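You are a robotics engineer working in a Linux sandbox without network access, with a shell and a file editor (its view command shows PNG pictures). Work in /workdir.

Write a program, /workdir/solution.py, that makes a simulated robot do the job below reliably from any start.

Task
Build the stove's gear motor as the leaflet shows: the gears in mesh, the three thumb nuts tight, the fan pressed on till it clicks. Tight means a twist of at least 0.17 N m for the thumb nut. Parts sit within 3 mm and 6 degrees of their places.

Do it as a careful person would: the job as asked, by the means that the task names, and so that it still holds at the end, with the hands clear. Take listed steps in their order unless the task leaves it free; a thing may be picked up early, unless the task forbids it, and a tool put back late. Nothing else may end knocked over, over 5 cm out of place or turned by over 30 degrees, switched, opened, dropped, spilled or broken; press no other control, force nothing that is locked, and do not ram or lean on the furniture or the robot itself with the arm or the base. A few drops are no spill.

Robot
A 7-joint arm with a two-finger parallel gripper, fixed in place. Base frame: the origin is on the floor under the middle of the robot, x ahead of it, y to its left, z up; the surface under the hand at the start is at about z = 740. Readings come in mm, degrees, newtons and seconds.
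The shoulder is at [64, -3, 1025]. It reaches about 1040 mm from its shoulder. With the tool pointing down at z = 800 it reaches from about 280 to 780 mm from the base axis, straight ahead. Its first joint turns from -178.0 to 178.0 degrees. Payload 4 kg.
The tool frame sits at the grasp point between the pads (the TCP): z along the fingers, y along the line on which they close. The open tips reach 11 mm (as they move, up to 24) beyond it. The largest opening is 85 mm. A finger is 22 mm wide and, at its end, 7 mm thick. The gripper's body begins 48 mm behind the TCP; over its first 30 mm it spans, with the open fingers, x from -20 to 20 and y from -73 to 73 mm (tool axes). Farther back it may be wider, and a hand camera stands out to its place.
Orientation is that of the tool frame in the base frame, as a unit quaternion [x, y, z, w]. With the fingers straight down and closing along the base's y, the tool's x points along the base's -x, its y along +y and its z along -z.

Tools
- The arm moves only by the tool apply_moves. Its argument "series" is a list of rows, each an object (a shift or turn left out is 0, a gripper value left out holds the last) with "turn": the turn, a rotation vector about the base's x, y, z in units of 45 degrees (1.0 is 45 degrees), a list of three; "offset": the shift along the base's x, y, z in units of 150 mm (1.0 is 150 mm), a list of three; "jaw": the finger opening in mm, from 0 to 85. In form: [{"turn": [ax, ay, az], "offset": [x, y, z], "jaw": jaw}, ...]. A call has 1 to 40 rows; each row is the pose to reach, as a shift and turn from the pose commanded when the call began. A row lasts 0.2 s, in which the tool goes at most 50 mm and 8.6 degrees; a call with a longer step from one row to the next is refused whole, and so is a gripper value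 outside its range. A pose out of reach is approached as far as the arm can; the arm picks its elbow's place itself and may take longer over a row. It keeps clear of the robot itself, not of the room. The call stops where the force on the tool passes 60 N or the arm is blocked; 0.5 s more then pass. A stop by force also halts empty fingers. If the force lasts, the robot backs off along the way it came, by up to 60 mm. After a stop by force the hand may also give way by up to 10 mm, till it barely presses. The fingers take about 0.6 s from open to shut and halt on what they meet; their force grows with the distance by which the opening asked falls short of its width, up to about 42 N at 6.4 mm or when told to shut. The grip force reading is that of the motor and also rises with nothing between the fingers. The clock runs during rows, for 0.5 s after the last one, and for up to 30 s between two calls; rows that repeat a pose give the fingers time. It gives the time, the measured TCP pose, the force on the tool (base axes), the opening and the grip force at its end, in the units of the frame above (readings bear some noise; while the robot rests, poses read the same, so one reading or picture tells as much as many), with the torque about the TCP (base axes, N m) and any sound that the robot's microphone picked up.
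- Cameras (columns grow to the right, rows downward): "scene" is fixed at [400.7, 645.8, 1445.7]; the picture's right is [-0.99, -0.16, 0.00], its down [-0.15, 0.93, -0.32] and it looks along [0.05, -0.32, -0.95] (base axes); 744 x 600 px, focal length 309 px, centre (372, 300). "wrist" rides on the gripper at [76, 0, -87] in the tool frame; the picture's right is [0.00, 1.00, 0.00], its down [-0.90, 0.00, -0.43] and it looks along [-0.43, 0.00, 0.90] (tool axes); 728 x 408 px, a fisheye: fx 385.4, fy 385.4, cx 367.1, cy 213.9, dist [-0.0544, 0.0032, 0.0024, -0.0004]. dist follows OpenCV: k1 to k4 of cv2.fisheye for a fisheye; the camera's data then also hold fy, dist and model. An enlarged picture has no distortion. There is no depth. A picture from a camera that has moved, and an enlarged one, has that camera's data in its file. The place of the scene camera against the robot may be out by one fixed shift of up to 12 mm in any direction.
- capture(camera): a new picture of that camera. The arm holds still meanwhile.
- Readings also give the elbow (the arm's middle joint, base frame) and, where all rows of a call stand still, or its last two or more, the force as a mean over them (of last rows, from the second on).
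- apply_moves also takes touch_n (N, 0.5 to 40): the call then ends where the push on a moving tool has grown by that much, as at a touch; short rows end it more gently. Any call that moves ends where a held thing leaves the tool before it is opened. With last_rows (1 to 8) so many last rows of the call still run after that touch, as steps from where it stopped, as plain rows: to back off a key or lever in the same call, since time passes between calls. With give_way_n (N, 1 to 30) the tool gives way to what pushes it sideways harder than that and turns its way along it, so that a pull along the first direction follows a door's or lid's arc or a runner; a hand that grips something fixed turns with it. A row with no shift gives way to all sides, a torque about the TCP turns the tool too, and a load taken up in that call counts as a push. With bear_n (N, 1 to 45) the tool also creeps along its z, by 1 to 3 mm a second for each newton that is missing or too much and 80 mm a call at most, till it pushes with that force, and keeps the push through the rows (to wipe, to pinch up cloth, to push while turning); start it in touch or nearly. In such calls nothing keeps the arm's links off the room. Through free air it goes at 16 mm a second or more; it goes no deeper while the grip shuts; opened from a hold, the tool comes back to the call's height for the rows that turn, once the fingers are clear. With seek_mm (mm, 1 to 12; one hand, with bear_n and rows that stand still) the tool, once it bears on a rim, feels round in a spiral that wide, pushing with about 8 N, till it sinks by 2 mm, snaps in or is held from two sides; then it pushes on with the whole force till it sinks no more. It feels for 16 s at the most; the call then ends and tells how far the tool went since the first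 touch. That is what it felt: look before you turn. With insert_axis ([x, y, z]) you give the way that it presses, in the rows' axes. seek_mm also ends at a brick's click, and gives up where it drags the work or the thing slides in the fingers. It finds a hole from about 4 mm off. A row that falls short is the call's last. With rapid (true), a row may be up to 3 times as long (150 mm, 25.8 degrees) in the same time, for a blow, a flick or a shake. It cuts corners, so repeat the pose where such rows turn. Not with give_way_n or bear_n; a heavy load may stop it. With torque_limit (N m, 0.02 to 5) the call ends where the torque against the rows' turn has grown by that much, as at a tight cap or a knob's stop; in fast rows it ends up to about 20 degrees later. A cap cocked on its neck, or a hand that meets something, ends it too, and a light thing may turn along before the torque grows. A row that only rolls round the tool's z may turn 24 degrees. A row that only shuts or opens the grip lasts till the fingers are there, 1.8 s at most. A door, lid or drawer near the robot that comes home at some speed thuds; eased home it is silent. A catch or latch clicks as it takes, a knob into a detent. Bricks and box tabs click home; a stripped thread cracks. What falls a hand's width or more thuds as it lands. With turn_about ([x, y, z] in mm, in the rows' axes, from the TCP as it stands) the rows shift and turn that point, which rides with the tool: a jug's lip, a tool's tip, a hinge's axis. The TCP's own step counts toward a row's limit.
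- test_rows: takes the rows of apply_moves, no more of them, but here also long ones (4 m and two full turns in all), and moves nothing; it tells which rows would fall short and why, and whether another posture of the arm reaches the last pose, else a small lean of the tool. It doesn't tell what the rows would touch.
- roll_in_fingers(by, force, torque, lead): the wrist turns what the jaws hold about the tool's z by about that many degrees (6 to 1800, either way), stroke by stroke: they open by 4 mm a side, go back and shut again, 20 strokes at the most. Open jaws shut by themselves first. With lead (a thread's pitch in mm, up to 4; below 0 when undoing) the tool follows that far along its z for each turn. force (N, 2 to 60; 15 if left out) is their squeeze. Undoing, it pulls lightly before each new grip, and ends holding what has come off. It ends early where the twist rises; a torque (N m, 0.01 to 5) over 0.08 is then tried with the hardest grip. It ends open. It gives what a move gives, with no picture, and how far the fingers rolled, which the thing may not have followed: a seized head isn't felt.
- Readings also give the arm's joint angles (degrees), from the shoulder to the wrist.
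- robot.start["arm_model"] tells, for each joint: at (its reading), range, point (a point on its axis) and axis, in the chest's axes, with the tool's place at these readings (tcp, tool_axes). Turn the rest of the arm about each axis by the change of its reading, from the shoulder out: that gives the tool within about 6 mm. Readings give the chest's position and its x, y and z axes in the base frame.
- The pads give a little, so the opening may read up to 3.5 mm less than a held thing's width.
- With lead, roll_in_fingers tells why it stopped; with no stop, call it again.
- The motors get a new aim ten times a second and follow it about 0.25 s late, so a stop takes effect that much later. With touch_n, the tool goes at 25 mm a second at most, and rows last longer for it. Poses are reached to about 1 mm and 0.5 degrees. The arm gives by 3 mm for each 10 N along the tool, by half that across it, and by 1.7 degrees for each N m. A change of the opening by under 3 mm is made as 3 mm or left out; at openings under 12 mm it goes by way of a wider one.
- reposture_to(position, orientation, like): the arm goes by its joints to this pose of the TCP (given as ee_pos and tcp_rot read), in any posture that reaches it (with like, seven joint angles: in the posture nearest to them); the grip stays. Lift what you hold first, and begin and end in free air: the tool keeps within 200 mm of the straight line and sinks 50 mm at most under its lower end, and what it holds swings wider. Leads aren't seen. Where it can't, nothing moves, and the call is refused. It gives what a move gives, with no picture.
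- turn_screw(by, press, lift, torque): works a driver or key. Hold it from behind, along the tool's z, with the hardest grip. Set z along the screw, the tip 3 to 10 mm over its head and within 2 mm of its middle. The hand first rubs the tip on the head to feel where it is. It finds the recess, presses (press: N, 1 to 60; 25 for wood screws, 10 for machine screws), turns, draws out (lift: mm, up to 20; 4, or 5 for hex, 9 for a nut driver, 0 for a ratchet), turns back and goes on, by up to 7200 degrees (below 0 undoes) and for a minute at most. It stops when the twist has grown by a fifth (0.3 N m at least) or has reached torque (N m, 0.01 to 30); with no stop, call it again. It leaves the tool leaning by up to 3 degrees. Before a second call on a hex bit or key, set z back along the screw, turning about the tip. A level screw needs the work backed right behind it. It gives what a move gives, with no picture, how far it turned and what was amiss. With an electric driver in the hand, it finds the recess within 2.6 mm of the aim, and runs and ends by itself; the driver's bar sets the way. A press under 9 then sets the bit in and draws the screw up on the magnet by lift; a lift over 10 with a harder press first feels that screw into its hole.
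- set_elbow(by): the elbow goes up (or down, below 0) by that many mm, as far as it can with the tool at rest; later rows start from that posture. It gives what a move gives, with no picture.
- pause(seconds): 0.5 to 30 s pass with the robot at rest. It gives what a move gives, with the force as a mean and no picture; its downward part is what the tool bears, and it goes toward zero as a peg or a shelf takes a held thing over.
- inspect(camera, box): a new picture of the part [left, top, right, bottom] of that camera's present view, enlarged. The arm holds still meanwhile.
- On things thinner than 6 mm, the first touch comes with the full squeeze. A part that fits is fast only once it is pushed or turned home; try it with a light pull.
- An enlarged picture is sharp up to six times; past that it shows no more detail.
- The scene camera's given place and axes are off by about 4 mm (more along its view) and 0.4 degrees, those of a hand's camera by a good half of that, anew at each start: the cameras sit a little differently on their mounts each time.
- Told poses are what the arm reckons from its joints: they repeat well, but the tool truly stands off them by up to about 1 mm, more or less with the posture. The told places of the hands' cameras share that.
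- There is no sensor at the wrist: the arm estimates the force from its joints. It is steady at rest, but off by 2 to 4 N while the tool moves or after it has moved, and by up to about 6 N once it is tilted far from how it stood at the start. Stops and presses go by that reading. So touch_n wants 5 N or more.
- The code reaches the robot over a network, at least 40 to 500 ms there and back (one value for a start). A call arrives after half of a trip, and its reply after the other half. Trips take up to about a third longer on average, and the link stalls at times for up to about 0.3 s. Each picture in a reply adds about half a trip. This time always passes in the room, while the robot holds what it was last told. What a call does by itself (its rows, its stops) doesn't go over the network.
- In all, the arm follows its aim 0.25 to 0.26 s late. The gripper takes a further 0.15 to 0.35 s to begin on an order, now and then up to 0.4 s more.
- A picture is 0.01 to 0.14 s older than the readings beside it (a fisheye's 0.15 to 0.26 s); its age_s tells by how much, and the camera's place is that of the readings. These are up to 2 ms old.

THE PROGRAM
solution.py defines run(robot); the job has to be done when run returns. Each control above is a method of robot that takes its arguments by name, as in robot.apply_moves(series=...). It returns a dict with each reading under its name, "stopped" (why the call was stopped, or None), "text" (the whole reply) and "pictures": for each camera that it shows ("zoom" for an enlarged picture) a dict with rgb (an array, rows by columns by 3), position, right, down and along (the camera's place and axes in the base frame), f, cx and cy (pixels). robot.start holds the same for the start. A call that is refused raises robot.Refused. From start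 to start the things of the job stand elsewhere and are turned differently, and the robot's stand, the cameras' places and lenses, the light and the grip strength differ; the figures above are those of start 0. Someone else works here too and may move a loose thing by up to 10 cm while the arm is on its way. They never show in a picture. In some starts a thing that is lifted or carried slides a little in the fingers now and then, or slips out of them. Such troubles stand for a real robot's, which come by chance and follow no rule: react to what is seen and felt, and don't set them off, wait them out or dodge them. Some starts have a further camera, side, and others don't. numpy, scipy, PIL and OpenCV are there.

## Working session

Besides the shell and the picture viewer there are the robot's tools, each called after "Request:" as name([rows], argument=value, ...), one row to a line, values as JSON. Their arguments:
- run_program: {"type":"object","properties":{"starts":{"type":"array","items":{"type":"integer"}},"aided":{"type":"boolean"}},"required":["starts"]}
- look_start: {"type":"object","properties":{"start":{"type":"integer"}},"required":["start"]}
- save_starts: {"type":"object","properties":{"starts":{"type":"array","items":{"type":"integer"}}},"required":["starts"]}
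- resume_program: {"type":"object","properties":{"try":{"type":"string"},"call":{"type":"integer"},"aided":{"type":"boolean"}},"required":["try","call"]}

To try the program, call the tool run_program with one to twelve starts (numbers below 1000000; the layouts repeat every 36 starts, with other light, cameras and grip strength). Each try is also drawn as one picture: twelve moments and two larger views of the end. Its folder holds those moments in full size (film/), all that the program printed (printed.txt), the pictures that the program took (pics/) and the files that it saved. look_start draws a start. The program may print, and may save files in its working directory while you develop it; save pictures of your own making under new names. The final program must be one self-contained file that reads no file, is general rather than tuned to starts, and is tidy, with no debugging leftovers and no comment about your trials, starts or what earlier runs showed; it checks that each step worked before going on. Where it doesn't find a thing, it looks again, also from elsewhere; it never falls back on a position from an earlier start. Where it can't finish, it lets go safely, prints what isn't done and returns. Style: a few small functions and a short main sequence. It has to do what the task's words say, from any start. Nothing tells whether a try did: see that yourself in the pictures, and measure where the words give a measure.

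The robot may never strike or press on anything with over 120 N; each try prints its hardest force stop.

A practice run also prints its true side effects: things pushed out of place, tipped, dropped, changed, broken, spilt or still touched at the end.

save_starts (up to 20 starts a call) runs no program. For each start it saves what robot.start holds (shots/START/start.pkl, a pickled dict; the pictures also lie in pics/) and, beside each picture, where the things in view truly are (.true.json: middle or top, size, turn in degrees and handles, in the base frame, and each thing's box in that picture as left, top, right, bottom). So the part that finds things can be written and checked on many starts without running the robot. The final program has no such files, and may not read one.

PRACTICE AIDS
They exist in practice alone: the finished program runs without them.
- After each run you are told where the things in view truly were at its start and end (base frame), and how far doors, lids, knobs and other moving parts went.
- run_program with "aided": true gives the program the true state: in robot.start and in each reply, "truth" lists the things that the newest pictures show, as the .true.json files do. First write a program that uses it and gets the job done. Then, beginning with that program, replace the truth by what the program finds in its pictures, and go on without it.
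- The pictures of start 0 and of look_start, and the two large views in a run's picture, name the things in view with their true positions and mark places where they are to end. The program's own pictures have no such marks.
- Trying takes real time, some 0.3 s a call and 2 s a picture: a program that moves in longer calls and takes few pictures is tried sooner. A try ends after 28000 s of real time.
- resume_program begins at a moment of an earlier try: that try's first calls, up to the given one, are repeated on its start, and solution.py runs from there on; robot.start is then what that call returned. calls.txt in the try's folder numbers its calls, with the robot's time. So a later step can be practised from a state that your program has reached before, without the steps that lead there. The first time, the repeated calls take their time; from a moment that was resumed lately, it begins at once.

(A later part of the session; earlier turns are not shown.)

```bash
cd /workdir; cat src/60_arm.py src/70_plan.py
```

```text
# ---------------------------------------------------------------- the arm

SHOULDER, UPPER_ARM, FOREARM, HAND = np.array([60.0, 0, 1025]), 420.8, 314.4, 309.5
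REACH = 728
TOOL_DOWN = turn(X * 180)
CAMERA = frame(np.column_stack([Y, np.cross(unit(np.array([-0.431, 0, 0.9024])), Y), unit(np.array([-0.431, 0, 0.9024]))]),
               (76, 0, -87))


class Trouble(Exception):
    """A step did not work."""


def finger_tip(jaw):
    return np.sqrt(57 ** 2 - (jaw / 2 - 5.2) ** 2) - 32.4


def fingers(jaw):
    """Blocks round the two fingers at that opening, in the tool frame."""
    y, tip = jaw / 2, finger_tip(jaw)
    one = np.array([(-11, 11, y, y + 8, tip - 8, tip), (-11, 11, y, y + 13, tip - 40, tip - 8),
                    (-17, 17, y, y + 32, tip - 58, tip - 40), (-20, 20, y, 42 + y * 0.8, -118, tip - 56), (-20, 20, 0, y, -118, -48)])
    return np.vstack([one, one[:, [0, 1, 3, 2, 4, 5]] * (1, 1, -1, -1, 1, 1)])


@functools.lru_cache
def gripper(*jaws):
    """The hand, with its fingers at each of these openings, in the tool frame."""
    fittings = [(-61, -35, -19, 19, -148, -102), (30, 103, -22, 22, -143, -90), (30, 84, -46, 46, -211, -173)]
    return Shape(blocks=np.vstack([*map(fingers, jaws), fittings]), rods=[(0, 0, 46, -350, -118)], pitch=6)


def posture(pose):
    """The joint angles, elbow up, that reach a pose with ease, or None."""
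    z = pose[:3, 2]
    wrist = pose[:3, 3] - HAND * z - SHOULDER
    span = np.linalg.norm(wrist)
    if not 275 < span < REACH + 0.1 or np.hypot(*wrist[:2]) < 170:
        return None
    azimuth = bearing(wrist)
    bend = np.arccos((span ** 2 - UPPER_ARM ** 2 - FOREARM ** 2) / (2 * UPPER_ARM * FOREARM))
    lean = angle(wrist, Z) - np.degrees(np.arctan2(FOREARM * np.sin(bend), UPPER_ARM + FOREARM * np.cos(bend)))
    forearm = heading(azimuth, 90 - lean - np.degrees(bend))
    hinge = unit(np.cross(forearm, z))
    joints = np.array([azimuth, lean, 0, np.degrees(bend), angle_about(heading(azimuth + 90), hinge, -forearm),
                       angle(forearm, z), angle_about(hinge, -pose[:3, 1], -z)])
    return joints if 14 < joints[5] < 112 and abs(joints[4]) < 100 and abs(joints[6]) < 160 else None


def to_swept(pose, roll):
    """A pose as the wrist's bearing, radius and height, the tool's lean and its twist (the one nearest to roll)."""
    wrist = pose[:3, 3] - HAND * pose[:3, 2] - SHOULDER
    local = turn(-Z * bearing(wrist)) @ pose
    lean = swing(-Z, local[:3, 2])
    twist = bearing((inverse(lean) @ local)[:3, 0])
    return np.array([bearing(wrist), np.hypot(*wrist[:2]), wrist[2], *turn_between(np.eye(4), lean)[:2],
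                     roll + (twist - roll + 180) % 360 - 180])


def from_swept(s):
    radius = min(s[1], np.sqrt(REACH ** 2 - s[2] ** 2))
    pose = turn(Z * s[0]) @ turn((s[3], s[4], 0)) @ turn(Z * s[5]) @ TOOL_DOWN
    return moved(pose, SHOULDER + heading(s[0]) * radius + Z * s[2] + HAND * pose[:3, 2])


def between(a, b, share):
    pose = turn(turn_between(a, b) * share) @ a
    pose[:3, 3] = a[:3, 3] + share * (b[:3, 3] - a[:3, 3])
    return pose


def paced(path, mm, degrees):
    """Poses along the path, at most so far apart, that ease in and out."""
    cost = [max(np.linalg.norm(b[:3, 3] - a[:3, 3]) / mm, np.linalg.norm(turn_between(a, b)) / degrees) + 1e-6
            for a, b in zip(path, path[1:])]
    marks = np.r_[0, np.cumsum(cost)]
    steps = np.r_[0.3, 0.7, np.ones(int(max(0, np.ceil(marks[-1] - 2)))), 0.7, 0.3] if marks[-1] > 0.5 else np.ones(1)
    places = np.interp(np.cumsum(steps) / steps.sum() * marks[-1], marks, np.arange(len(path)))
    return [between(path[i], path[i + 1], p - i) for p in places for i in [min(int(p), len(path) - 2)]]


class Arm:
    """The robot's controls in terms of poses, with the latest readings."""

    def __init__(self, robot):
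        self.robot, self.reply, self.mount, self.centre = robot, robot.start, np.eye(4), 0.0
        self.lens, self.heard = robot.start["pictures"]["wrist"], []

    @property
    def pose(self):
        return frame(Rotation.from_quat(self.reply["tcp_rot"]).as_matrix(), self.reply["ee_pos"])

    @property
    def jaw(self):
        return self.reply["grip_width"]

    @property
    def holds(self):
        return self.jaw > 3 and self.reply["grasp_force"] > 15

    def call(self, control, **arguments):
        self.reply = getattr(self.robot, control)(**arguments)
        self.heard += [sound for sound in ("snap", "click") if sound in self.reply["text"]]
        return self.reply

    def rows(self, poses, jaw=None, **options):
        """Goes through the poses, one to a row. Tells why it stopped early, if it did."""
        for first in range(0, len(poses), 40):
            now = self.pose
            series = [{"offset": ((pose[:3, 3] - now[:3, 3]) / 150).tolist(), "turn": (turn_between(now, pose) / 45).tolist(),
                       **({} if jaw is None else {"jaw": float(np.clip(jaw, 0, 85))})} for pose in poses[first:first + 40]]
            if self.call("apply_moves", series=series, **options)["stopped"]:
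                if "left the tool" in self.reply["stopped"]:
                    raise Trouble("a part slipped from the fingers")
                return self.reply["stopped"]
        return None

    def go(self, *path, mm=40, degrees=7.5, rest=3, **options):
        return self.rows(paced([self.pose, *path], mm, degrees) + [path[-1]] * rest, **options)

    def grip(self, jaw):
        self.rows([self.pose] * 4, jaw=jaw)

    def trim(self, goal, within=0.35):
        """Takes up the play in the joints."""
        for _ in range(4):
            if np.linalg.norm(goal[:3, 3] - self.pose[:3, 3]) < within:
                break
            self.rows([goal] * 3)

    def travel(self, goal, lift_needed, jaw=None, mm=40):
        """Up, round the shoulder and down to the goal; lift_needed(pose) tells how much too low a pose is."""
        joints = posture(goal)
        if joints is None:
            raise Trouble("a pose is out of reach")
        start, end = to_swept(self.pose, self.reply["joint angles"][6]), to_swept(goal, joints[6])
        swept = np.linspace(start, end, 3 + int((abs(end - start) / (2, 20, 20, 6, 6, 12)).max()))
        for _ in range(2):
            lifts = [lift_needed(from_swept(s)) for s in swept]
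            swept[:, 2] += ndimage.uniform_filter1d(ndimage.maximum_filter1d(lifts, 7), 3, output=float)
        up, down = ([from_swept(s) for s in np.linspace(*ends, 5)] for ends in ((start, swept[0]), (swept[-1], end)))
        over = [from_swept(s) for s in swept]
        stopped = (self.rows(paced(up, mm / 2, 7.5)) or self.rows(paced(over, mm, 7.5) + over[-1:] * 2, jaw)
                   or self.rows(paced(down, mm / 2, 7.5) + [goal] * 3, touch_n=16))
        if stopped or np.linalg.norm(self.pose[:3, 3] - goal[:3, 3]) > 8:
            log('   short by', self.pose[:3, 3] - goal[:3, 3], turn_between(self.pose, goal), 'joints', self.reply['joint angles'], 'planned', joints, 'F', self.reply['wrist_force'], tail(self))
            raise Trouble(f"the arm did not get there ({stopped})")

    def picture(self, point, half, screens=()):
        """An enlarged hand-camera picture of what lies within half (mm) of the point."""
        local = carry(inverse(self.pose @ CAMERA), point)
        slant = np.radians(angle(local, Z))
        centre = (self.lens["cx"], self.lens["cy"]) + self.lens["f"] * slant * (1 + self.lens["dist"][0] * slant ** 2) * unit(local[:2])
        size = np.array(self.lens["rgb"].shape[1::-1])
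        radius = min(self.lens["f"] * np.arctan(half / np.linalg.norm(local)), size[1] / 2)
        centre = centre.clip(radius, size - radius)
        box = [int(v) for v in (*(centre - radius), *(centre + radius))]
        view = View(self.robot.inspect(camera="wrist", box=box)["pictures"]["zoom"], self.mount, screens)
        view.tool = self.pose
        view.screens.append((Shape(blocks=fingers(self.jaw), pitch=50), self.pose))
        return view


def viewpoints(point, direction, distance):
    """Reachable tool poses from which the hand camera, that far away in that direction, has the point in clear view."""
    camera = moved(swing(Z, -direction), point + direction * distance)
    poses = (camera @ turn(Z * roll) @ turn(X * -9) @ inverse(CAMERA) for roll in range(0, 360, 10))
    return [pose for pose in poses if posture(pose) is not None]

# ---------------------------------------------------------------- planning grips

SPARE = 8  # how much wider than a part the fingers open


class Grip:
    """A way to hold a part: the tool's pose in the part's frame and the width between the pads.

    The hand leans about the line on which the pads close, and is canted and set aside across it.
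    """

    def __init__(self, point, azimuth, width, depth, lean=0, cant=0, aside=0, cost=0):
        self.point, self.width, self.lean, self.cant, self.aside = np.array(point, float), width + abs(cant) / 10, lean, cant, aside
        self.axis = heading(azimuth + 90)
        self.cost = cost + abs(lean) / 20 + 0.2 * (lean > 0) + abs(cant) / 5 + abs(aside) / 3
        self.tool = (shift(*point) @ turn(Z * azimuth) @ turn(Y * lean) @ turn(X * cant) @ TOOL_DOWN
                     @ shift(aside, 0, depth - finger_tip(width)))
        self.hand = gripper(self.width + 1, self.width + SPARE)


@functools.lru_cache
def grips(kind):
    """The grips that the part's own shape allows, the best first."""
    ways = [(0, 0), (0, -6), (0, 6)] + [(cant, 0) for cant in (-10, 10, -20, 20) if kind is BRIDGE]
    found = [Grip(point, azimuth, width, depth, lean, cant, aside, 1.2 * rank + 0.5 * shallow)
             for rank, (point, azimuths, width, depths) in enumerate(HOLDS[kind]) for azimuth in azimuths
             for shallow, depth in enumerate(depths) for lean in np.arange(-180, 180, 7.5) for cant, aside in ways]
    aloft = shift(0, 0, 2 * TABLE)
    return sorted((grip for grip in found if clearance(grip.hand, aloft @ grip.tool, [(kind.shape, aloft)]) > 0.2),
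                  key=lambda grip: grip.cost)


def turnings(kind, pose, flips=False):
    """The poses of a part that are all one to the fingers and to its seat."""
    if kind.period >= 180:
        return [pose @ turn(Z * yaw) for yaw in range(0, 360, kind.period)]
    if angle(pose[:3, 2], Z) > 3:
        pose = pose @ turn(Z * bearing(pose[2, :3]))
    poses = [pose @ turn(Z * yaw) for yaw in range(0, 360, 15)]
    return poses + [pose @ shift(*2 * kind.middle) @ turn(X * 180) for pose in poses if flips]


def best_tool(grip, poses, things, rise, least_gap):
    """The cost and the tool pose of the easiest way to have that grip on a part at one of the poses."""
    options = []
    for pose in poses:
        tool = pose @ grip.tool
        tilt = angle(tool[:3, 2], -Z)
        if tilt < 72 and abs(tool[2, 1]) < 0.55:
            joints = posture(tool)
            if joints is not None and all(posture(moved(tool, way)) is not None for way in (Z * rise, -50 * tool[:3, 2])):
                options.append((tilt / 40 + 3 * abs(tool[2, 1]) + abs(joints[6]) / 200, tool))
    best = np.inf, None
    for cost, tool in sorted(options, key=lambda option: option[0]):
        if cost < best[0] and carry(tool, grip.hand.hull)[:, 2].min() > TABLE + least_gap:
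            gap = clearance(grip.hand, tool, things)
            if gap > least_gap:
                best = min(best, (cost + max(0, 4 - gap) / 3, tool), key=lambda option: option[0])
    return best


class Mover:
    """Plans for moving one part."""

    def __init__(self, bench, part):
        self.bench, self.part, self.things = bench, part, bench.things(part)
        sources = turnings(part.kind, part.pose, part.kind.flips)
        self.take = functools.lru_cache(None)(lambda grip: best_tool(grip, sources, self.things, 35, 1.0))

    def plan(self, targets, rise):
        """The best grip, with the tool's poses at both ends, for taking the part to one of targets(grip); or None."""
        least, best = np.inf, None
        for grip in grips(self.part.kind):
            poses = grip.cost < least and targets(grip)
            if poses and grip.cost + self.take(grip)[0] < least:
                cost, end = best_tool(grip, poses, self.things, rise, 0.3)
                if grip.cost + self.take(grip)[0] + cost < least:
                    least, best = grip.cost + self.take(grip)[0] + cost, (grip, self.take(grip)[1], end)
        return best

    def to_seat(self, step):
        seats = turnings(step.kind, self.bench.base @ shift(*step.seat))
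        return self.plan(lambda grip: seats if step.allows(grip) else [], step.entry - step.seat[2] + 20)

    def to_rest(self):
        """A plan for setting the part down in a free place: as nearly upright as the hand can get it, else as it lies."""
        kind, spots = self.part.kind, self.bench.free_spots(self.part)

        def placed(pose, fall):
            centred = frame(pose[:3, :3]) @ shift(*-kind.middle)
            standing = moved(centred, Z * (fall - carry(centred, kind.shape.hull)[:, 2].min()))
            return [shift(*spot) @ turn(Z * yaw) @ standing for spot in spots for yaw in range(0, 360, 30)]

        def righted(left, fall):
            return lambda grip: left <= abs(grip.lean) < left + 70 and placed(turn(grip.axis * -np.sign(grip.lean) * left), fall)

        def as_it_lies(grip):
            return self.take(grip)[1] is not None and placed(self.take(grip)[1] @ inverse(grip.tool), 0)

        tilts = np.arange(0, max(angle(self.part.pose[:3, 2], Z) - 25, 1), 15)
        ways = [righted(left, fall) for left in tilts for fall in (0, 3, 7)] + [as_it_lies]
        return next(filter(None, (self.plan(way, 60) for way in ways)), None)
```

```bash
cd /workdir; cat src/80_job.py
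```

```text
# ---------------------------------------------------------------- the bench

class Part:
    """A part, its pose and the pictures in which it was found there."""

    def __init__(self, kind, pose, views=()):
        self.kind, self.pose, self.views = kind, pose, list(views)

    @property
    def middle(self):
        return carry(self.pose, self.kind.middle)


class Bench:
    """What is known to stand where."""

    def __init__(self, base):
        self.base, self.front, self.fixtures, self.loose, self.fitted = base, 234, [], [], []

    def things(self, but=None):
        parts = [(part.kind.shape, part.pose) for part in self.fitted + self.loose if part is not but]
        return [(BASE, self.base), (PLINTH, self.base), *self.fixtures, *parts]

    def missing(self):
        kinds = [step.kind for step in STEPS]
        for part in self.fitted + self.loose:
            kinds.remove(part.kind)
        return kinds

    def grid(self, z):
        """Points over the table, with those behind the leaflet's foot put out of sight."""
        grid = carry(self.base, lattice((-620, 700), (8 - self.front, 330), 2)) * (1, 1, 0) + Z * z
        local = carry(LEAFLET_LEAN @ inverse(self.fixtures[-1][1]), grid)
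        grid[(abs(local[..., 0]) < 235 + 0.4 * local[..., 1]) & (local[..., 1] > -8)] = 0
        return grid

    def free_spots(self, part):
        """The roomiest level places within easy reach."""
        flat = carry(self.base, lattice((-420, 500), (70 - self.front, 130), 20)).reshape(-1, 3) * (1, 1, 0)
        flat = flat[abs(np.linalg.norm(flat[:, :2] - SHOULDER[:2], axis=1) - 500) < 140]
        ring, spots = np.array(circle(part.kind.size / 2 + 8, 0)), []

        def room(points):
            return np.min([shape.distance(carry(inverse(pose), points)) for shape, pose in self.things(part)], 0)

        for level in (TABLE, BOARD):
            rims = (flat[:, None] + ring + Z * level).reshape(-1, 3)
            clear = room(rims + Z * 3).reshape(len(flat), -1).min(1) > 2
            borne = (room(rims - Z).reshape(len(flat), -1).max(1) < 0) | (level == TABLE)
            spots += [(-min(room(spot[None] + Z * 60)[0], 90), *spot) for spot in flat[clear & borne] + Z * level
                      if room(np.vstack([ring / 2, 0 * Z]) + spot + Z * 3).min() > 2]
        best = []
        for _, *spot in sorted(spots, key=lambda s: s[0] + np.linalg.norm(s[1:] - part.middle) / 40):
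            if len(best) < 3 and all(np.linalg.norm(np.subtract(spot, other)) > 60 for other in best):
                best.append(spot)
        return best

    def lift_needed(self, jaws, part=None, held=None, ceiling=TABLE + 105):
        """A function that tells how much too low a tool pose is for travelling, with a part held at that pose in it."""
        loads = [(gripper(*map(round, jaws)), np.eye(4))] + ([] if part is None else [(part.kind.shape, held)])
        things = self.things(part)

        def needed(tool):
            lift = max(0, *(ceiling - carry(tool @ at, shape.hull)[:, 2].min() for shape, at in loads))
            while lift < 300 and any(clearance(shape, moved(tool, Z * lift) @ at, things) < 13 for shape, at in loads):
                lift += 8
            return lift
        return needed


def look(arm, bench, point, direction, distance, half, ceiling=TABLE + 105, liking=lambda pose: 0):
    """A picture of the point from that direction, or from as near to it as the arm can reach."""
    outward, too_low = unit((point - SHOULDER) * (1, 1, 0)), bench.lift_needed((arm.jaw, 85), ceiling=ceiling)
    for back in sorted(np.arange(-1.2, 1.2, 0.1), key=abs):
        poses = viewpoints(point, unit(unit(direction) + back * outward), distance)
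        for pose in sorted(poses, key=lambda pose: abs(posture(pose)[6]) / 400 + pose[2, 2] - liking(pose))[:4]:
            if too_low(pose) == 0:
                arm.travel(pose, too_low, 85)
                return [arm.picture(point, half)]
    return []


def find_base(arm):
    """Finds the base, and on it the hand camera's seat."""
    score, base = spot_base(View(arm.robot.start["pictures"]["scene"]))
    azimuth = bearing(base[:3, 3] - SHOULDER)
    home = moved(turn(Z * azimuth) @ TOOL_DOWN, SHOULDER * (1, 1, 0) + heading(azimuth) * 430 + Z * 1040)
    try:
        arm.call("reposture_to", position=home[:3, 3].tolist(), like=posture(home).tolist(),
                 orientation=Rotation.from_matrix(home[:3, :3]).as_quat().tolist())
    except arm.robot.Refused:
        pass
    bench, middle = Bench(base), carry(base, (BASE_MIDDLE, 0, 30))
    views = [view for round_by, elevation in ((0, 72), (100, 55), (-100, 55), (165, 50))
             for view in look(arm, bench, middle, heading(azimuth + round_by, elevation), 305, 115, TABLE + 170)]
    bench.base, arm.mount = calibrate(views, spot_base(views[0])[1])
    note('cal', views)
    return bench


def survey(arm, bench, spots, distance=400, slant=0):
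    """Two pictures, from opposite sides, of the table round each spot."""
    along, across = bench.base[:3, 0], bench.base[:3, 1]
    return [view for spot in spots for side in (-1, 1)
            for view in look(arm, bench, spot, Z + 0.34 * side * heading(bearing(along) + slant), distance, 0.41 * distance,
                             min(TABLE + 185, spot[2] + distance - 150),
                             lambda pose: 9 * pose[:3, 1] @ along - 9 * abs(pose[:3, 1] @ across))]


def whole_table(bench):
    return [carry(bench.base, (BASE_MIDDLE + x * way, y, -12)) for y, way in ((-135, 1), (100, -1)) for x in (-400, -135, 135, 400)]


def take_stock(bench, views):
    """Brings the list of loose parts into line with the pictures."""
    for part in list(bench.loose):
        near = best_views(views, part.middle)
        if len(near) > 1:
            fit = refit(bench, part, near)
            if fit.share < 0.4 or part.kind.apart(fit.pose, part.pose) > 4:
                log(' gone', part.kind.name, fit.share)
                bench.loose.remove(part)
    for fit in find_parts(views, bench.grid(TABLE + 16), bench.missing(), bench.things()):
        log(' found', fit.kind.name, 'share', fit.share, 'at', carry(fit.pose, fit.kind.middle), 'tilt', angle(fit.pose[:3, 2], Z))
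        bench.loose.append(Part(fit.kind, fit.pose, fit.views))


def look_for(arm, bench, near):
    """Looks close by that point, then farther round, then all over the table, till no part is missing."""
    near = near * (1, 1, 0) + Z * BOARD
    for spots, distance, slant in (([near], 270, 0), ([near], 420, 45), (whole_table(bench), 400, 60), (whole_table(bench), 380, -45)):
        views = survey(arm, bench, spots, distance, slant)
        note('again', views)
        take_stock(bench, views)
        if not bench.missing():
            return


# ---------------------------------------------------------------- handling

def refit(bench, part, views):
    """The part's fit to the pictures, led by the first; one that stands on a level surface is held to it."""
    views, shape, about = [view.behind(bench.things(part)) for view in views], part.kind.shape, shift(*part.middle)
    spins = (0, part.kind.period / 2) if 0 < part.kind.period < 20 else (0,)
    first = max((Fit(views[:1], shape, part.pose @ turn(Z * spin), about, (3, 3, 0.7, 3, 3, 4), reaches)
                 for spin in spins for reaches in ((2, 1.5, 1, 0.7), (6, 5, 4, 3, 2, 1.5, 1, 0.7))), key=lambda fit: fit.share)
    free = Fit(views, shape, first.pose, about, (2, 2, 1, 3, 3, 3), lead=True)
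    level = min((TABLE, BOARD, PLATE), key=lambda z: abs(z - free.pose[2, 3]))
    if angle(free.pose[:3, 2], Z) > 4 or abs(level - free.pose[2, 3]) > 2.5:
        return free
    upright = shift(*free.pose[:2, 3], level) @ turn(Z * bearing(free.pose[:3, 0]))
    held_to = Fit(views, shape, upright, upright, (3, 3, 0.01, 0.01, 0.01, 3), lead=True)
    return held_to if held_to.share > 0.9 * free.share else free


def pick(arm, bench, part, grip, tool):
    """Takes the part; returns its pose in the tool frame."""
    kind, opening = part.kind, grip.width + SPARE
    tips = carry(tool, (0, 0, finger_tip(grip.width)))
    back = shift(0, 0, -np.clip((carry(part.pose, kind.shape.hull)[:, 2].max() + 14 - tips[2]) / -tool[2, 2], 25, 55))
    arm.travel(tool @ back, bench.lift_needed((arm.jaw, opening)), opening)
    view = arm.picture(part.middle, kind.size / 2 + 12)
    shot('pick', view, arm, bench, kind=kind.name, pose=part.pose)
    fit = refit(bench, part, [view] + part.views)
    log('pick', kind.name, 'grip', grip.point, grip.lean, 'share', fit.shares, 'moved', kind.apart(fit.pose, part.pose), 'tilt', angle(fit.pose[:3, 2], Z), 'z', fit.pose[2, 3])
    if fit.shares[0] < 0.35:
        raise Trouble(f"the {kind.name} is not where it was")
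    if kind.period < 180:
        tool = moved(swing(part.pose[:3, 2], fit.pose[:3, 2]) @ moved(tool, -part.middle), carry(fit.pose, kind.middle))
    else:
        tool = fit.pose @ inverse(part.pose) @ tool
    part.pose, part.views = fit.pose, [view] + part.views[:2]
    if posture(tool) is None or clearance(grip.hand, tool, bench.things(part)) < 0.3:
        raise Trouble(f"the {kind.name} lies otherwise than it seemed")
    tool = tool @ shift(0, -arm.centre, 0)
    arm.go(tool @ back, rest=0)
    if arm.go(tool, mm=5, touch_n=9):
        raise Trouble(f"the fingers met something at the {kind.name}")
    arm.trim(tool, 0.5)
    held = inverse(arm.pose) @ part.pose
    arm.grip(0)
    if not grip.width - 4.5 < arm.jaw < grip.width + 2.5:
        raise Trouble(f"the fingers missed the {kind.name}")
    return moved(held, Y * ((inverse(tool) @ part.pose)[1, 3] - held[1, 3]))


def bring(arm, bench, part, held, goal, high=False):
    """Carries the part, not too fast and as low as is safe, till the tool is at the goal."""
    ceiling = TABLE + (175 if high else 105 if bench.missing() else 35)
    arm.travel(goal, bench.lift_needed((arm.jaw,), part, held, ceiling), mm=28)


def sight(arm, bench, part, held):
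    """The part's pose in the tool frame, and the base's pose, as one picture shows them."""
    kind, tool = part.kind, arm.pose
    middle = carry(tool @ held, kind.middle)
    view = arm.picture(middle - Z * 15, max(65, kind.size / 2 + 10))
    shot('sight', view, arm, bench, kind=kind.name, pose=tool @ held, held=held)
    pads, spin = tool @ shift(0, 0, finger_tip(arm.jaw) - 6), 0.3 if kind.period >= 180 else 2
    as_taken = Fit([view], kind.shape, tool @ held, pads, (1.5, 1.5, 0.2, 0.3, 0.7, spin))
    slid = max((Fit([view], kind.shape, moved(pads @ turn(Y * swung) @ inverse(pads) @ tool @ held, -Z * sunk), pads, (2, 1.5, 2, 0.7, 3, spin))
                for sunk in (0, 2.5, 5) for swung in (0, -4, 4)), key=lambda fit: fit.share)
    fit = slid if slid.share > as_taken.share + 0.09 else as_taken
    new = inverse(tool) @ fit.pose
    hosts = [(BASE, bench.base)] + [(other.kind.shape, other.pose) for other in bench.fitted]
    pairs = [(view.behind([(kind.shape, fit.pose)] + [other for other in hosts if other is not host]), host[0]) for host in hosts]
    about = shift(*middle)
    x = adjust(pairs, lambda x: [nudged(about, x) @ inverse(about) @ pose for _, pose in hosts],
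               (1, 1, 0.05, 0.001, 0.001, 0.02), (2, 1.5, 1, 0.7, 0.5))
    log(' sight', 'share', as_taken.share, slid.share, 'slid', carry(new, kind.middle) - carry(held, kind.middle), turn_between(held, new), 'host', x[[0, 1, 5]])
    if fit.share < 0.3:
        raise Trouble(f"the {kind.name} does not show in the fingers")
    if kind is BUSH:
        arm.centre = carry(new, kind.middle)[1]
    return new, nudged(about, x) @ inverse(about) @ bench.base


def let_go(arm):
    arm.grip(arm.jaw + SPARE + 1)
    arm.go(arm.pose @ shift(0, 0, -32), mm=10)


def set_down(arm, bench, part, held, tool, high=False):
    """Sets the part down, by touch, with the tool at about that pose."""
    bring(arm, bench, part, held, moved(tool, Z * 15), high)
    low = min(carry(tool @ held, part.kind.shape.hull)[:, 2].min(), carry(tool, gripper(round(arm.jaw)).hull)[:, 2].min())
    arm.go(moved(tool, Z * 7), mm=5, rest=0)
    r = arm.go(moved(tool, -Z * (low - (TABLE if low < BOARD - 2 else BOARD) + 2)), mm=2, touch_n=7, rest=1)
    part.pose = arm.pose @ held
    log(' set down', part.middle, 'tilt', angle(part.pose[:3, 2], Z), 'off', arm.pose[2, 3] - tool[2, 3], r)
    let_go(arm)


def seat_for(step, base, pose):
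    """The part's seat, turned as nearly as may be like that pose."""
    yaw, period = bearing((inverse(base) @ pose)[:3, 0]), step.kind.period
    return base @ shift(*step.seat) @ turn(Z * (yaw if period < 180 else round(yaw / period) * period))


def where(arm, goal, tag):
    log(' ', tag, 'off', frame(turn(Z * bearing(goal[:3, 0]))[:3, :3])[:3, :3].T @ (arm.pose[:3, 3] - goal[:3, 3]), 'F', arm.reply['wrist_force'][2], 'jaw', arm.jaw, tail(arm))


def insert(arm, bench, part, held, step, tool):
    """Lowers the part onto its seat; returns the base's pose as seen from there."""
    drop = step.entry - step.seat[2]
    bring(arm, bench, part, held, moved(seat_for(step, bench.base, tool @ held) @ inverse(held), Z * (drop + 13)))
    for last in (False, True):
        held, base = sight(arm, bench, part, held)
        goal = seat_for(step, base, tool @ held) @ inverse(held)
        for up in (9, 5.5, 2.5):
            if arm.go(moved(goal, Z * (drop + up)), mm=3, rest=1, touch_n=9):
                break
        where(arm, goal, 'above')
        arm.go(moved(goal, -Z * 3), mm=2.5, touch_n=9, rest=1)
        where(arm, goal, 'lowered')
        high = arm.pose[2, 3] - goal[2, 3]
        if high < drop - 0.5 or last:
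            break
        held = moved(held, goal[2, :3] * -max(0, high - drop))
        arm.go(moved(arm.pose, Z * 13), mm=8)
    work_down(arm, step, held, goal)
    part.pose = arm.pose @ held
    return base


def work_down(arm, step, held, goal):
    """Gets a part that has stopped short on down: turns a gear till its teeth mesh, else feels for the way."""
    twists, forces = [11, 22, -11, -22, 5, -5] * step.meshes, [12, 17, 22]
    while (high := arm.pose[2, 3] - goal[2, 3]) > step.slack:
        if twists and high < 10:
            twisted = goal @ held @ turn(Z * twists.pop(0)) @ inverse(held)
            arm.go(moved(arm.pose, Z * 3.5), moved(twisted, Z * (high + 3.5)), mm=3, degrees=5, rest=1)
            arm.go(moved(twisted, -Z * 3), mm=2, touch_n=10, rest=1)
            where(arm, goal, 'twisted')
        elif forces:
            arm.rows([arm.pose] * 10, bear_n=forces.pop(0), seek_mm=2.5, insert_axis=[0, 0, -1])
            where(arm, goal, 'sought')
        elif high > step.slack + 4:
            raise Trouble(f"the {step.kind.name} did not go down")
        else:
            break


def press_home(arm, bench, part, step, base):
    """Presses on the part's top with the shut fingertips, till it clicks or is down."""
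    arm.heard.clear()
    arm.rows([arm.pose] * 4, bear_n=15)
    let_go(arm)
    tips = Grip((0, 0, part.kind.shape.high[2]), 0, 0, 0)
    _, tool = best_tool(tips, turnings(BUSH, base @ shift(*step.seat)), bench.things(part), 40, 0)
    if tool is None:
        raise Trouble(f"there is no room to press the {part.kind.name}")
    arm.travel(moved(tool, Z * 22), bench.lift_needed((arm.jaw, 0), ceiling=TABLE), 0)
    arm.grip(0)
    arm.trim(moved(tool, Z * 15))
    arm.go(tool, mm=2.5, touch_n=8, rest=1)
    log('  touch', arm.pose[2, 3] - tool[2, 3])
    for force in (20, 32, 45):
        if not arm.heard:
            arm.rows([arm.pose] * 8, bear_n=force)
            log('  pressed', force, arm.pose[:3, 3] - tool[:3, 3], arm.reply['wrist_force'][2], tail(arm))
    if not arm.heard and (part.kind is FAN or arm.pose[2, 3] - tool[2, 3] > 1 or 1):
        arm.go(moved(arm.pose, -Z * 3), mm=1, rest=5)
        log('  pushed', arm.pose[:3, 3] - tool[:3, 3], arm.reply['wrist_force'][2], arm.reply['stopped'], tail(arm))
    arm.go(moved(arm.pose, Z * 45), mm=10)
    if part.kind is FAN and not arm.heard:
        raise Trouble("the fan did not click")


def tighten(arm, bench, part, step, base):
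    """Rolls the nut down its stud till it is tight."""
    z = arm.pose[2, 3]
    for _ in range(4):
        stopped = arm.call("roll_in_fingers", by=1800, lead=1.0, torque=0.27, force=15)["stopped"]
        log('  roll', arm.pose[2, 3] - z, arm.jaw, tail(arm))
        if stopped:
            break
    TWIST_TEST(arm, step)
    arm.go(arm.pose @ shift(0, 0, -32), mm=10)
    if "torque" not in (stopped or ""):
        raise Trouble("the nut did not come tight")


def release(arm, *_):
    let_go(arm)


class Step:
    """A part's seat on the base, the height of its foot when it first meets what takes it, and how it is finished off.

    slack is how far above its seat it may stop before that; most_lean, how far the hand may lean.
    """

    def __init__(self, kind, seat, entry, finish=release, slack=3, most_lean=38, meshes=False):
        self.kind, self.seat, self.entry = kind, np.array(seat, float), entry
        self.finish, self.slack, self.most_lean, self.meshes = finish, slack, most_lean, meshes

    def allows(self, grip):
        return abs(grip.lean) <= self.most_lean and not grip.cant and not (grip.aside and self.finish is tighten)


STEPS = [Step(BUSH, (0, 0, 0), 8, press_home, 7.5, 15), Step(OUTPUT, (0, 0, 2), 14.6),
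         Step(BRASS, (POSTS[0], 0, 14), 57, meshes=True), Step(NYLON, (POSTS[1], 0, 23), 57, meshes=True),
         *[Step(SLEEVE, (x, y, 0), top) for x, y, top in STUDS],
         Step(TOP, (0, 0, 51), 102), Step(ROTOR, (MOTOR, 0, 31), 60, meshes=True),
         Step(COIL, (MOTOR, 0, 65), 111), Step(BRIDGE, (MOTOR, 0, 59), 102),
         *[Step(NUT, (x, y, z), top, tighten, top - z - 0.5, 0) for (x, y, top), z in zip(STUDS, (59, 93.5, 93.5))],
         Step(FAN, (MOTOR, 0, 101.6), 110.4, press_home, 8.3, 15)]


def check_seated(arm, bench, part, step, base):
    """Looks whether the part sits in its seat, and if so takes it off the list of loose parts."""
    kind, seat = part.kind, seat_for(step, base, part.pose)
    view = arm.picture(carry(seat, kind.middle), max(45, kind.size / 2 + 12))
    shot('seated', view, arm, bench, kind=kind.name, pose=seat, base=base)
    view = view.behind(bench.things(part))
    yaws = np.arange(0, kind.period, max(5, kind.period / 6)) if 0 < kind.period < 180 else [0]
    fits = [Fit([view], kind.shape, moved(seat, Z * up) @ turn(Z * yaw), seat, (0.25, 0.25, 3, 0.3, 0.3, 5 if kind.period < 180 else 0.3))
            for up in (0, 3.5, 7) for yaw in yaws]
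    fit = max(fits, key=lambda fit: fit.share)
    off = carry(inverse(seat), fit.pose[:3, 3])
    log(' seated share', fit.share, 'off', off, 'tilt', angle(fit.pose[:3, 2], Z))
    part.pose, part.views = bench.base @ inverse(base) @ fit.pose, []
    if fit.share < 0.33 or abs(off[2]) > 2.2:
        raise Trouble(f"the {kind.name} does not show in its seat")
    bench.loose.remove(part)
    bench.fitted.append(part)


def move(arm, bench, part, step=None):
    """Brings the part to the step's seat; or else, or with no step, to a free place where it can be taken better."""
    mover = Mover(bench, part)
    direct = step and mover.to_seat(step)
    grip, start, end = direct or mover.to_rest() or (None,) * 3
    if grip is None:
        raise Trouble(f"there is no way to take the {part.kind.name}")
    held = pick(arm, bench, part, grip, start)
    if part.kind.flips and (end @ held)[2, 2] < 0:
        held = held @ shift(*2 * part.kind.middle) @ turn(X * 180)
    try:
        if not direct:
            return set_down(arm, bench, part, held, end)
        base = insert(arm, bench, part, held, step, end)
    except Trouble:
        part.pose = arm.pose @ held
        if arm.holds:
            log('  putting back')
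            set_down(arm, bench, part, held, start, high=True)
        raise
    step.finish(arm, bench, part, step, base)
    check_seated(arm, bench, part, step, base)


def attempt(arm, bench, part, step=None):
    """Moves the part, and unless it then sits in its seat, looks where it has got to."""
    try:
        move(arm, bench, part, step)
    except Trouble as trouble:
        log('TROUBLE', trouble, 'jaw', arm.jaw, 'at', arm.pose[:3, 3], 't', arm.reply['time'])
        print(f"{trouble}; looking again")
        let_go(arm)
    if part in bench.loose:
        look_for(arm, bench, part.middle)


def clear_site(arm, bench):
    """Sets aside the parts that lie on the base, or so near that the build would hem them in."""
    for _ in range(6):
        near = [part for part in bench.loose if part.kind is not STEPS[0].kind
                and PLINTH.nearest(carry(inverse(bench.base), carry(part.pose, part.kind.shape.hull)) * (1, 1, 0) - Z * 10) < 15]
        near = [part for part in near if Mover(bench, part).to_rest()]
        if not near:
            break
        log('== aside', near[0].kind.name, carry(inverse(bench.base), near[0].middle))
        attempt(arm, bench, near[0])


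def assemble(arm, bench, step):
    done = len(bench.fitted)
    for _ in range(9):
        parts = [part for part in bench.loose if part.kind is step.kind]
        if parts:
            attempt(arm, bench, max(parts, key=lambda part: abs(part.pose[2, 2]) - np.linalg.norm(part.middle - SHOULDER) / 1000), step)
        else:
            look_for(arm, bench, bench.base[:3, 3])
            if not any(part.kind is step.kind for part in bench.loose):
                raise Trouble(f"no {step.kind.name} is to be seen")
        if len(bench.fitted) > done:
            return
    raise Trouble(f"the {step.kind.name} could not be put in")
```

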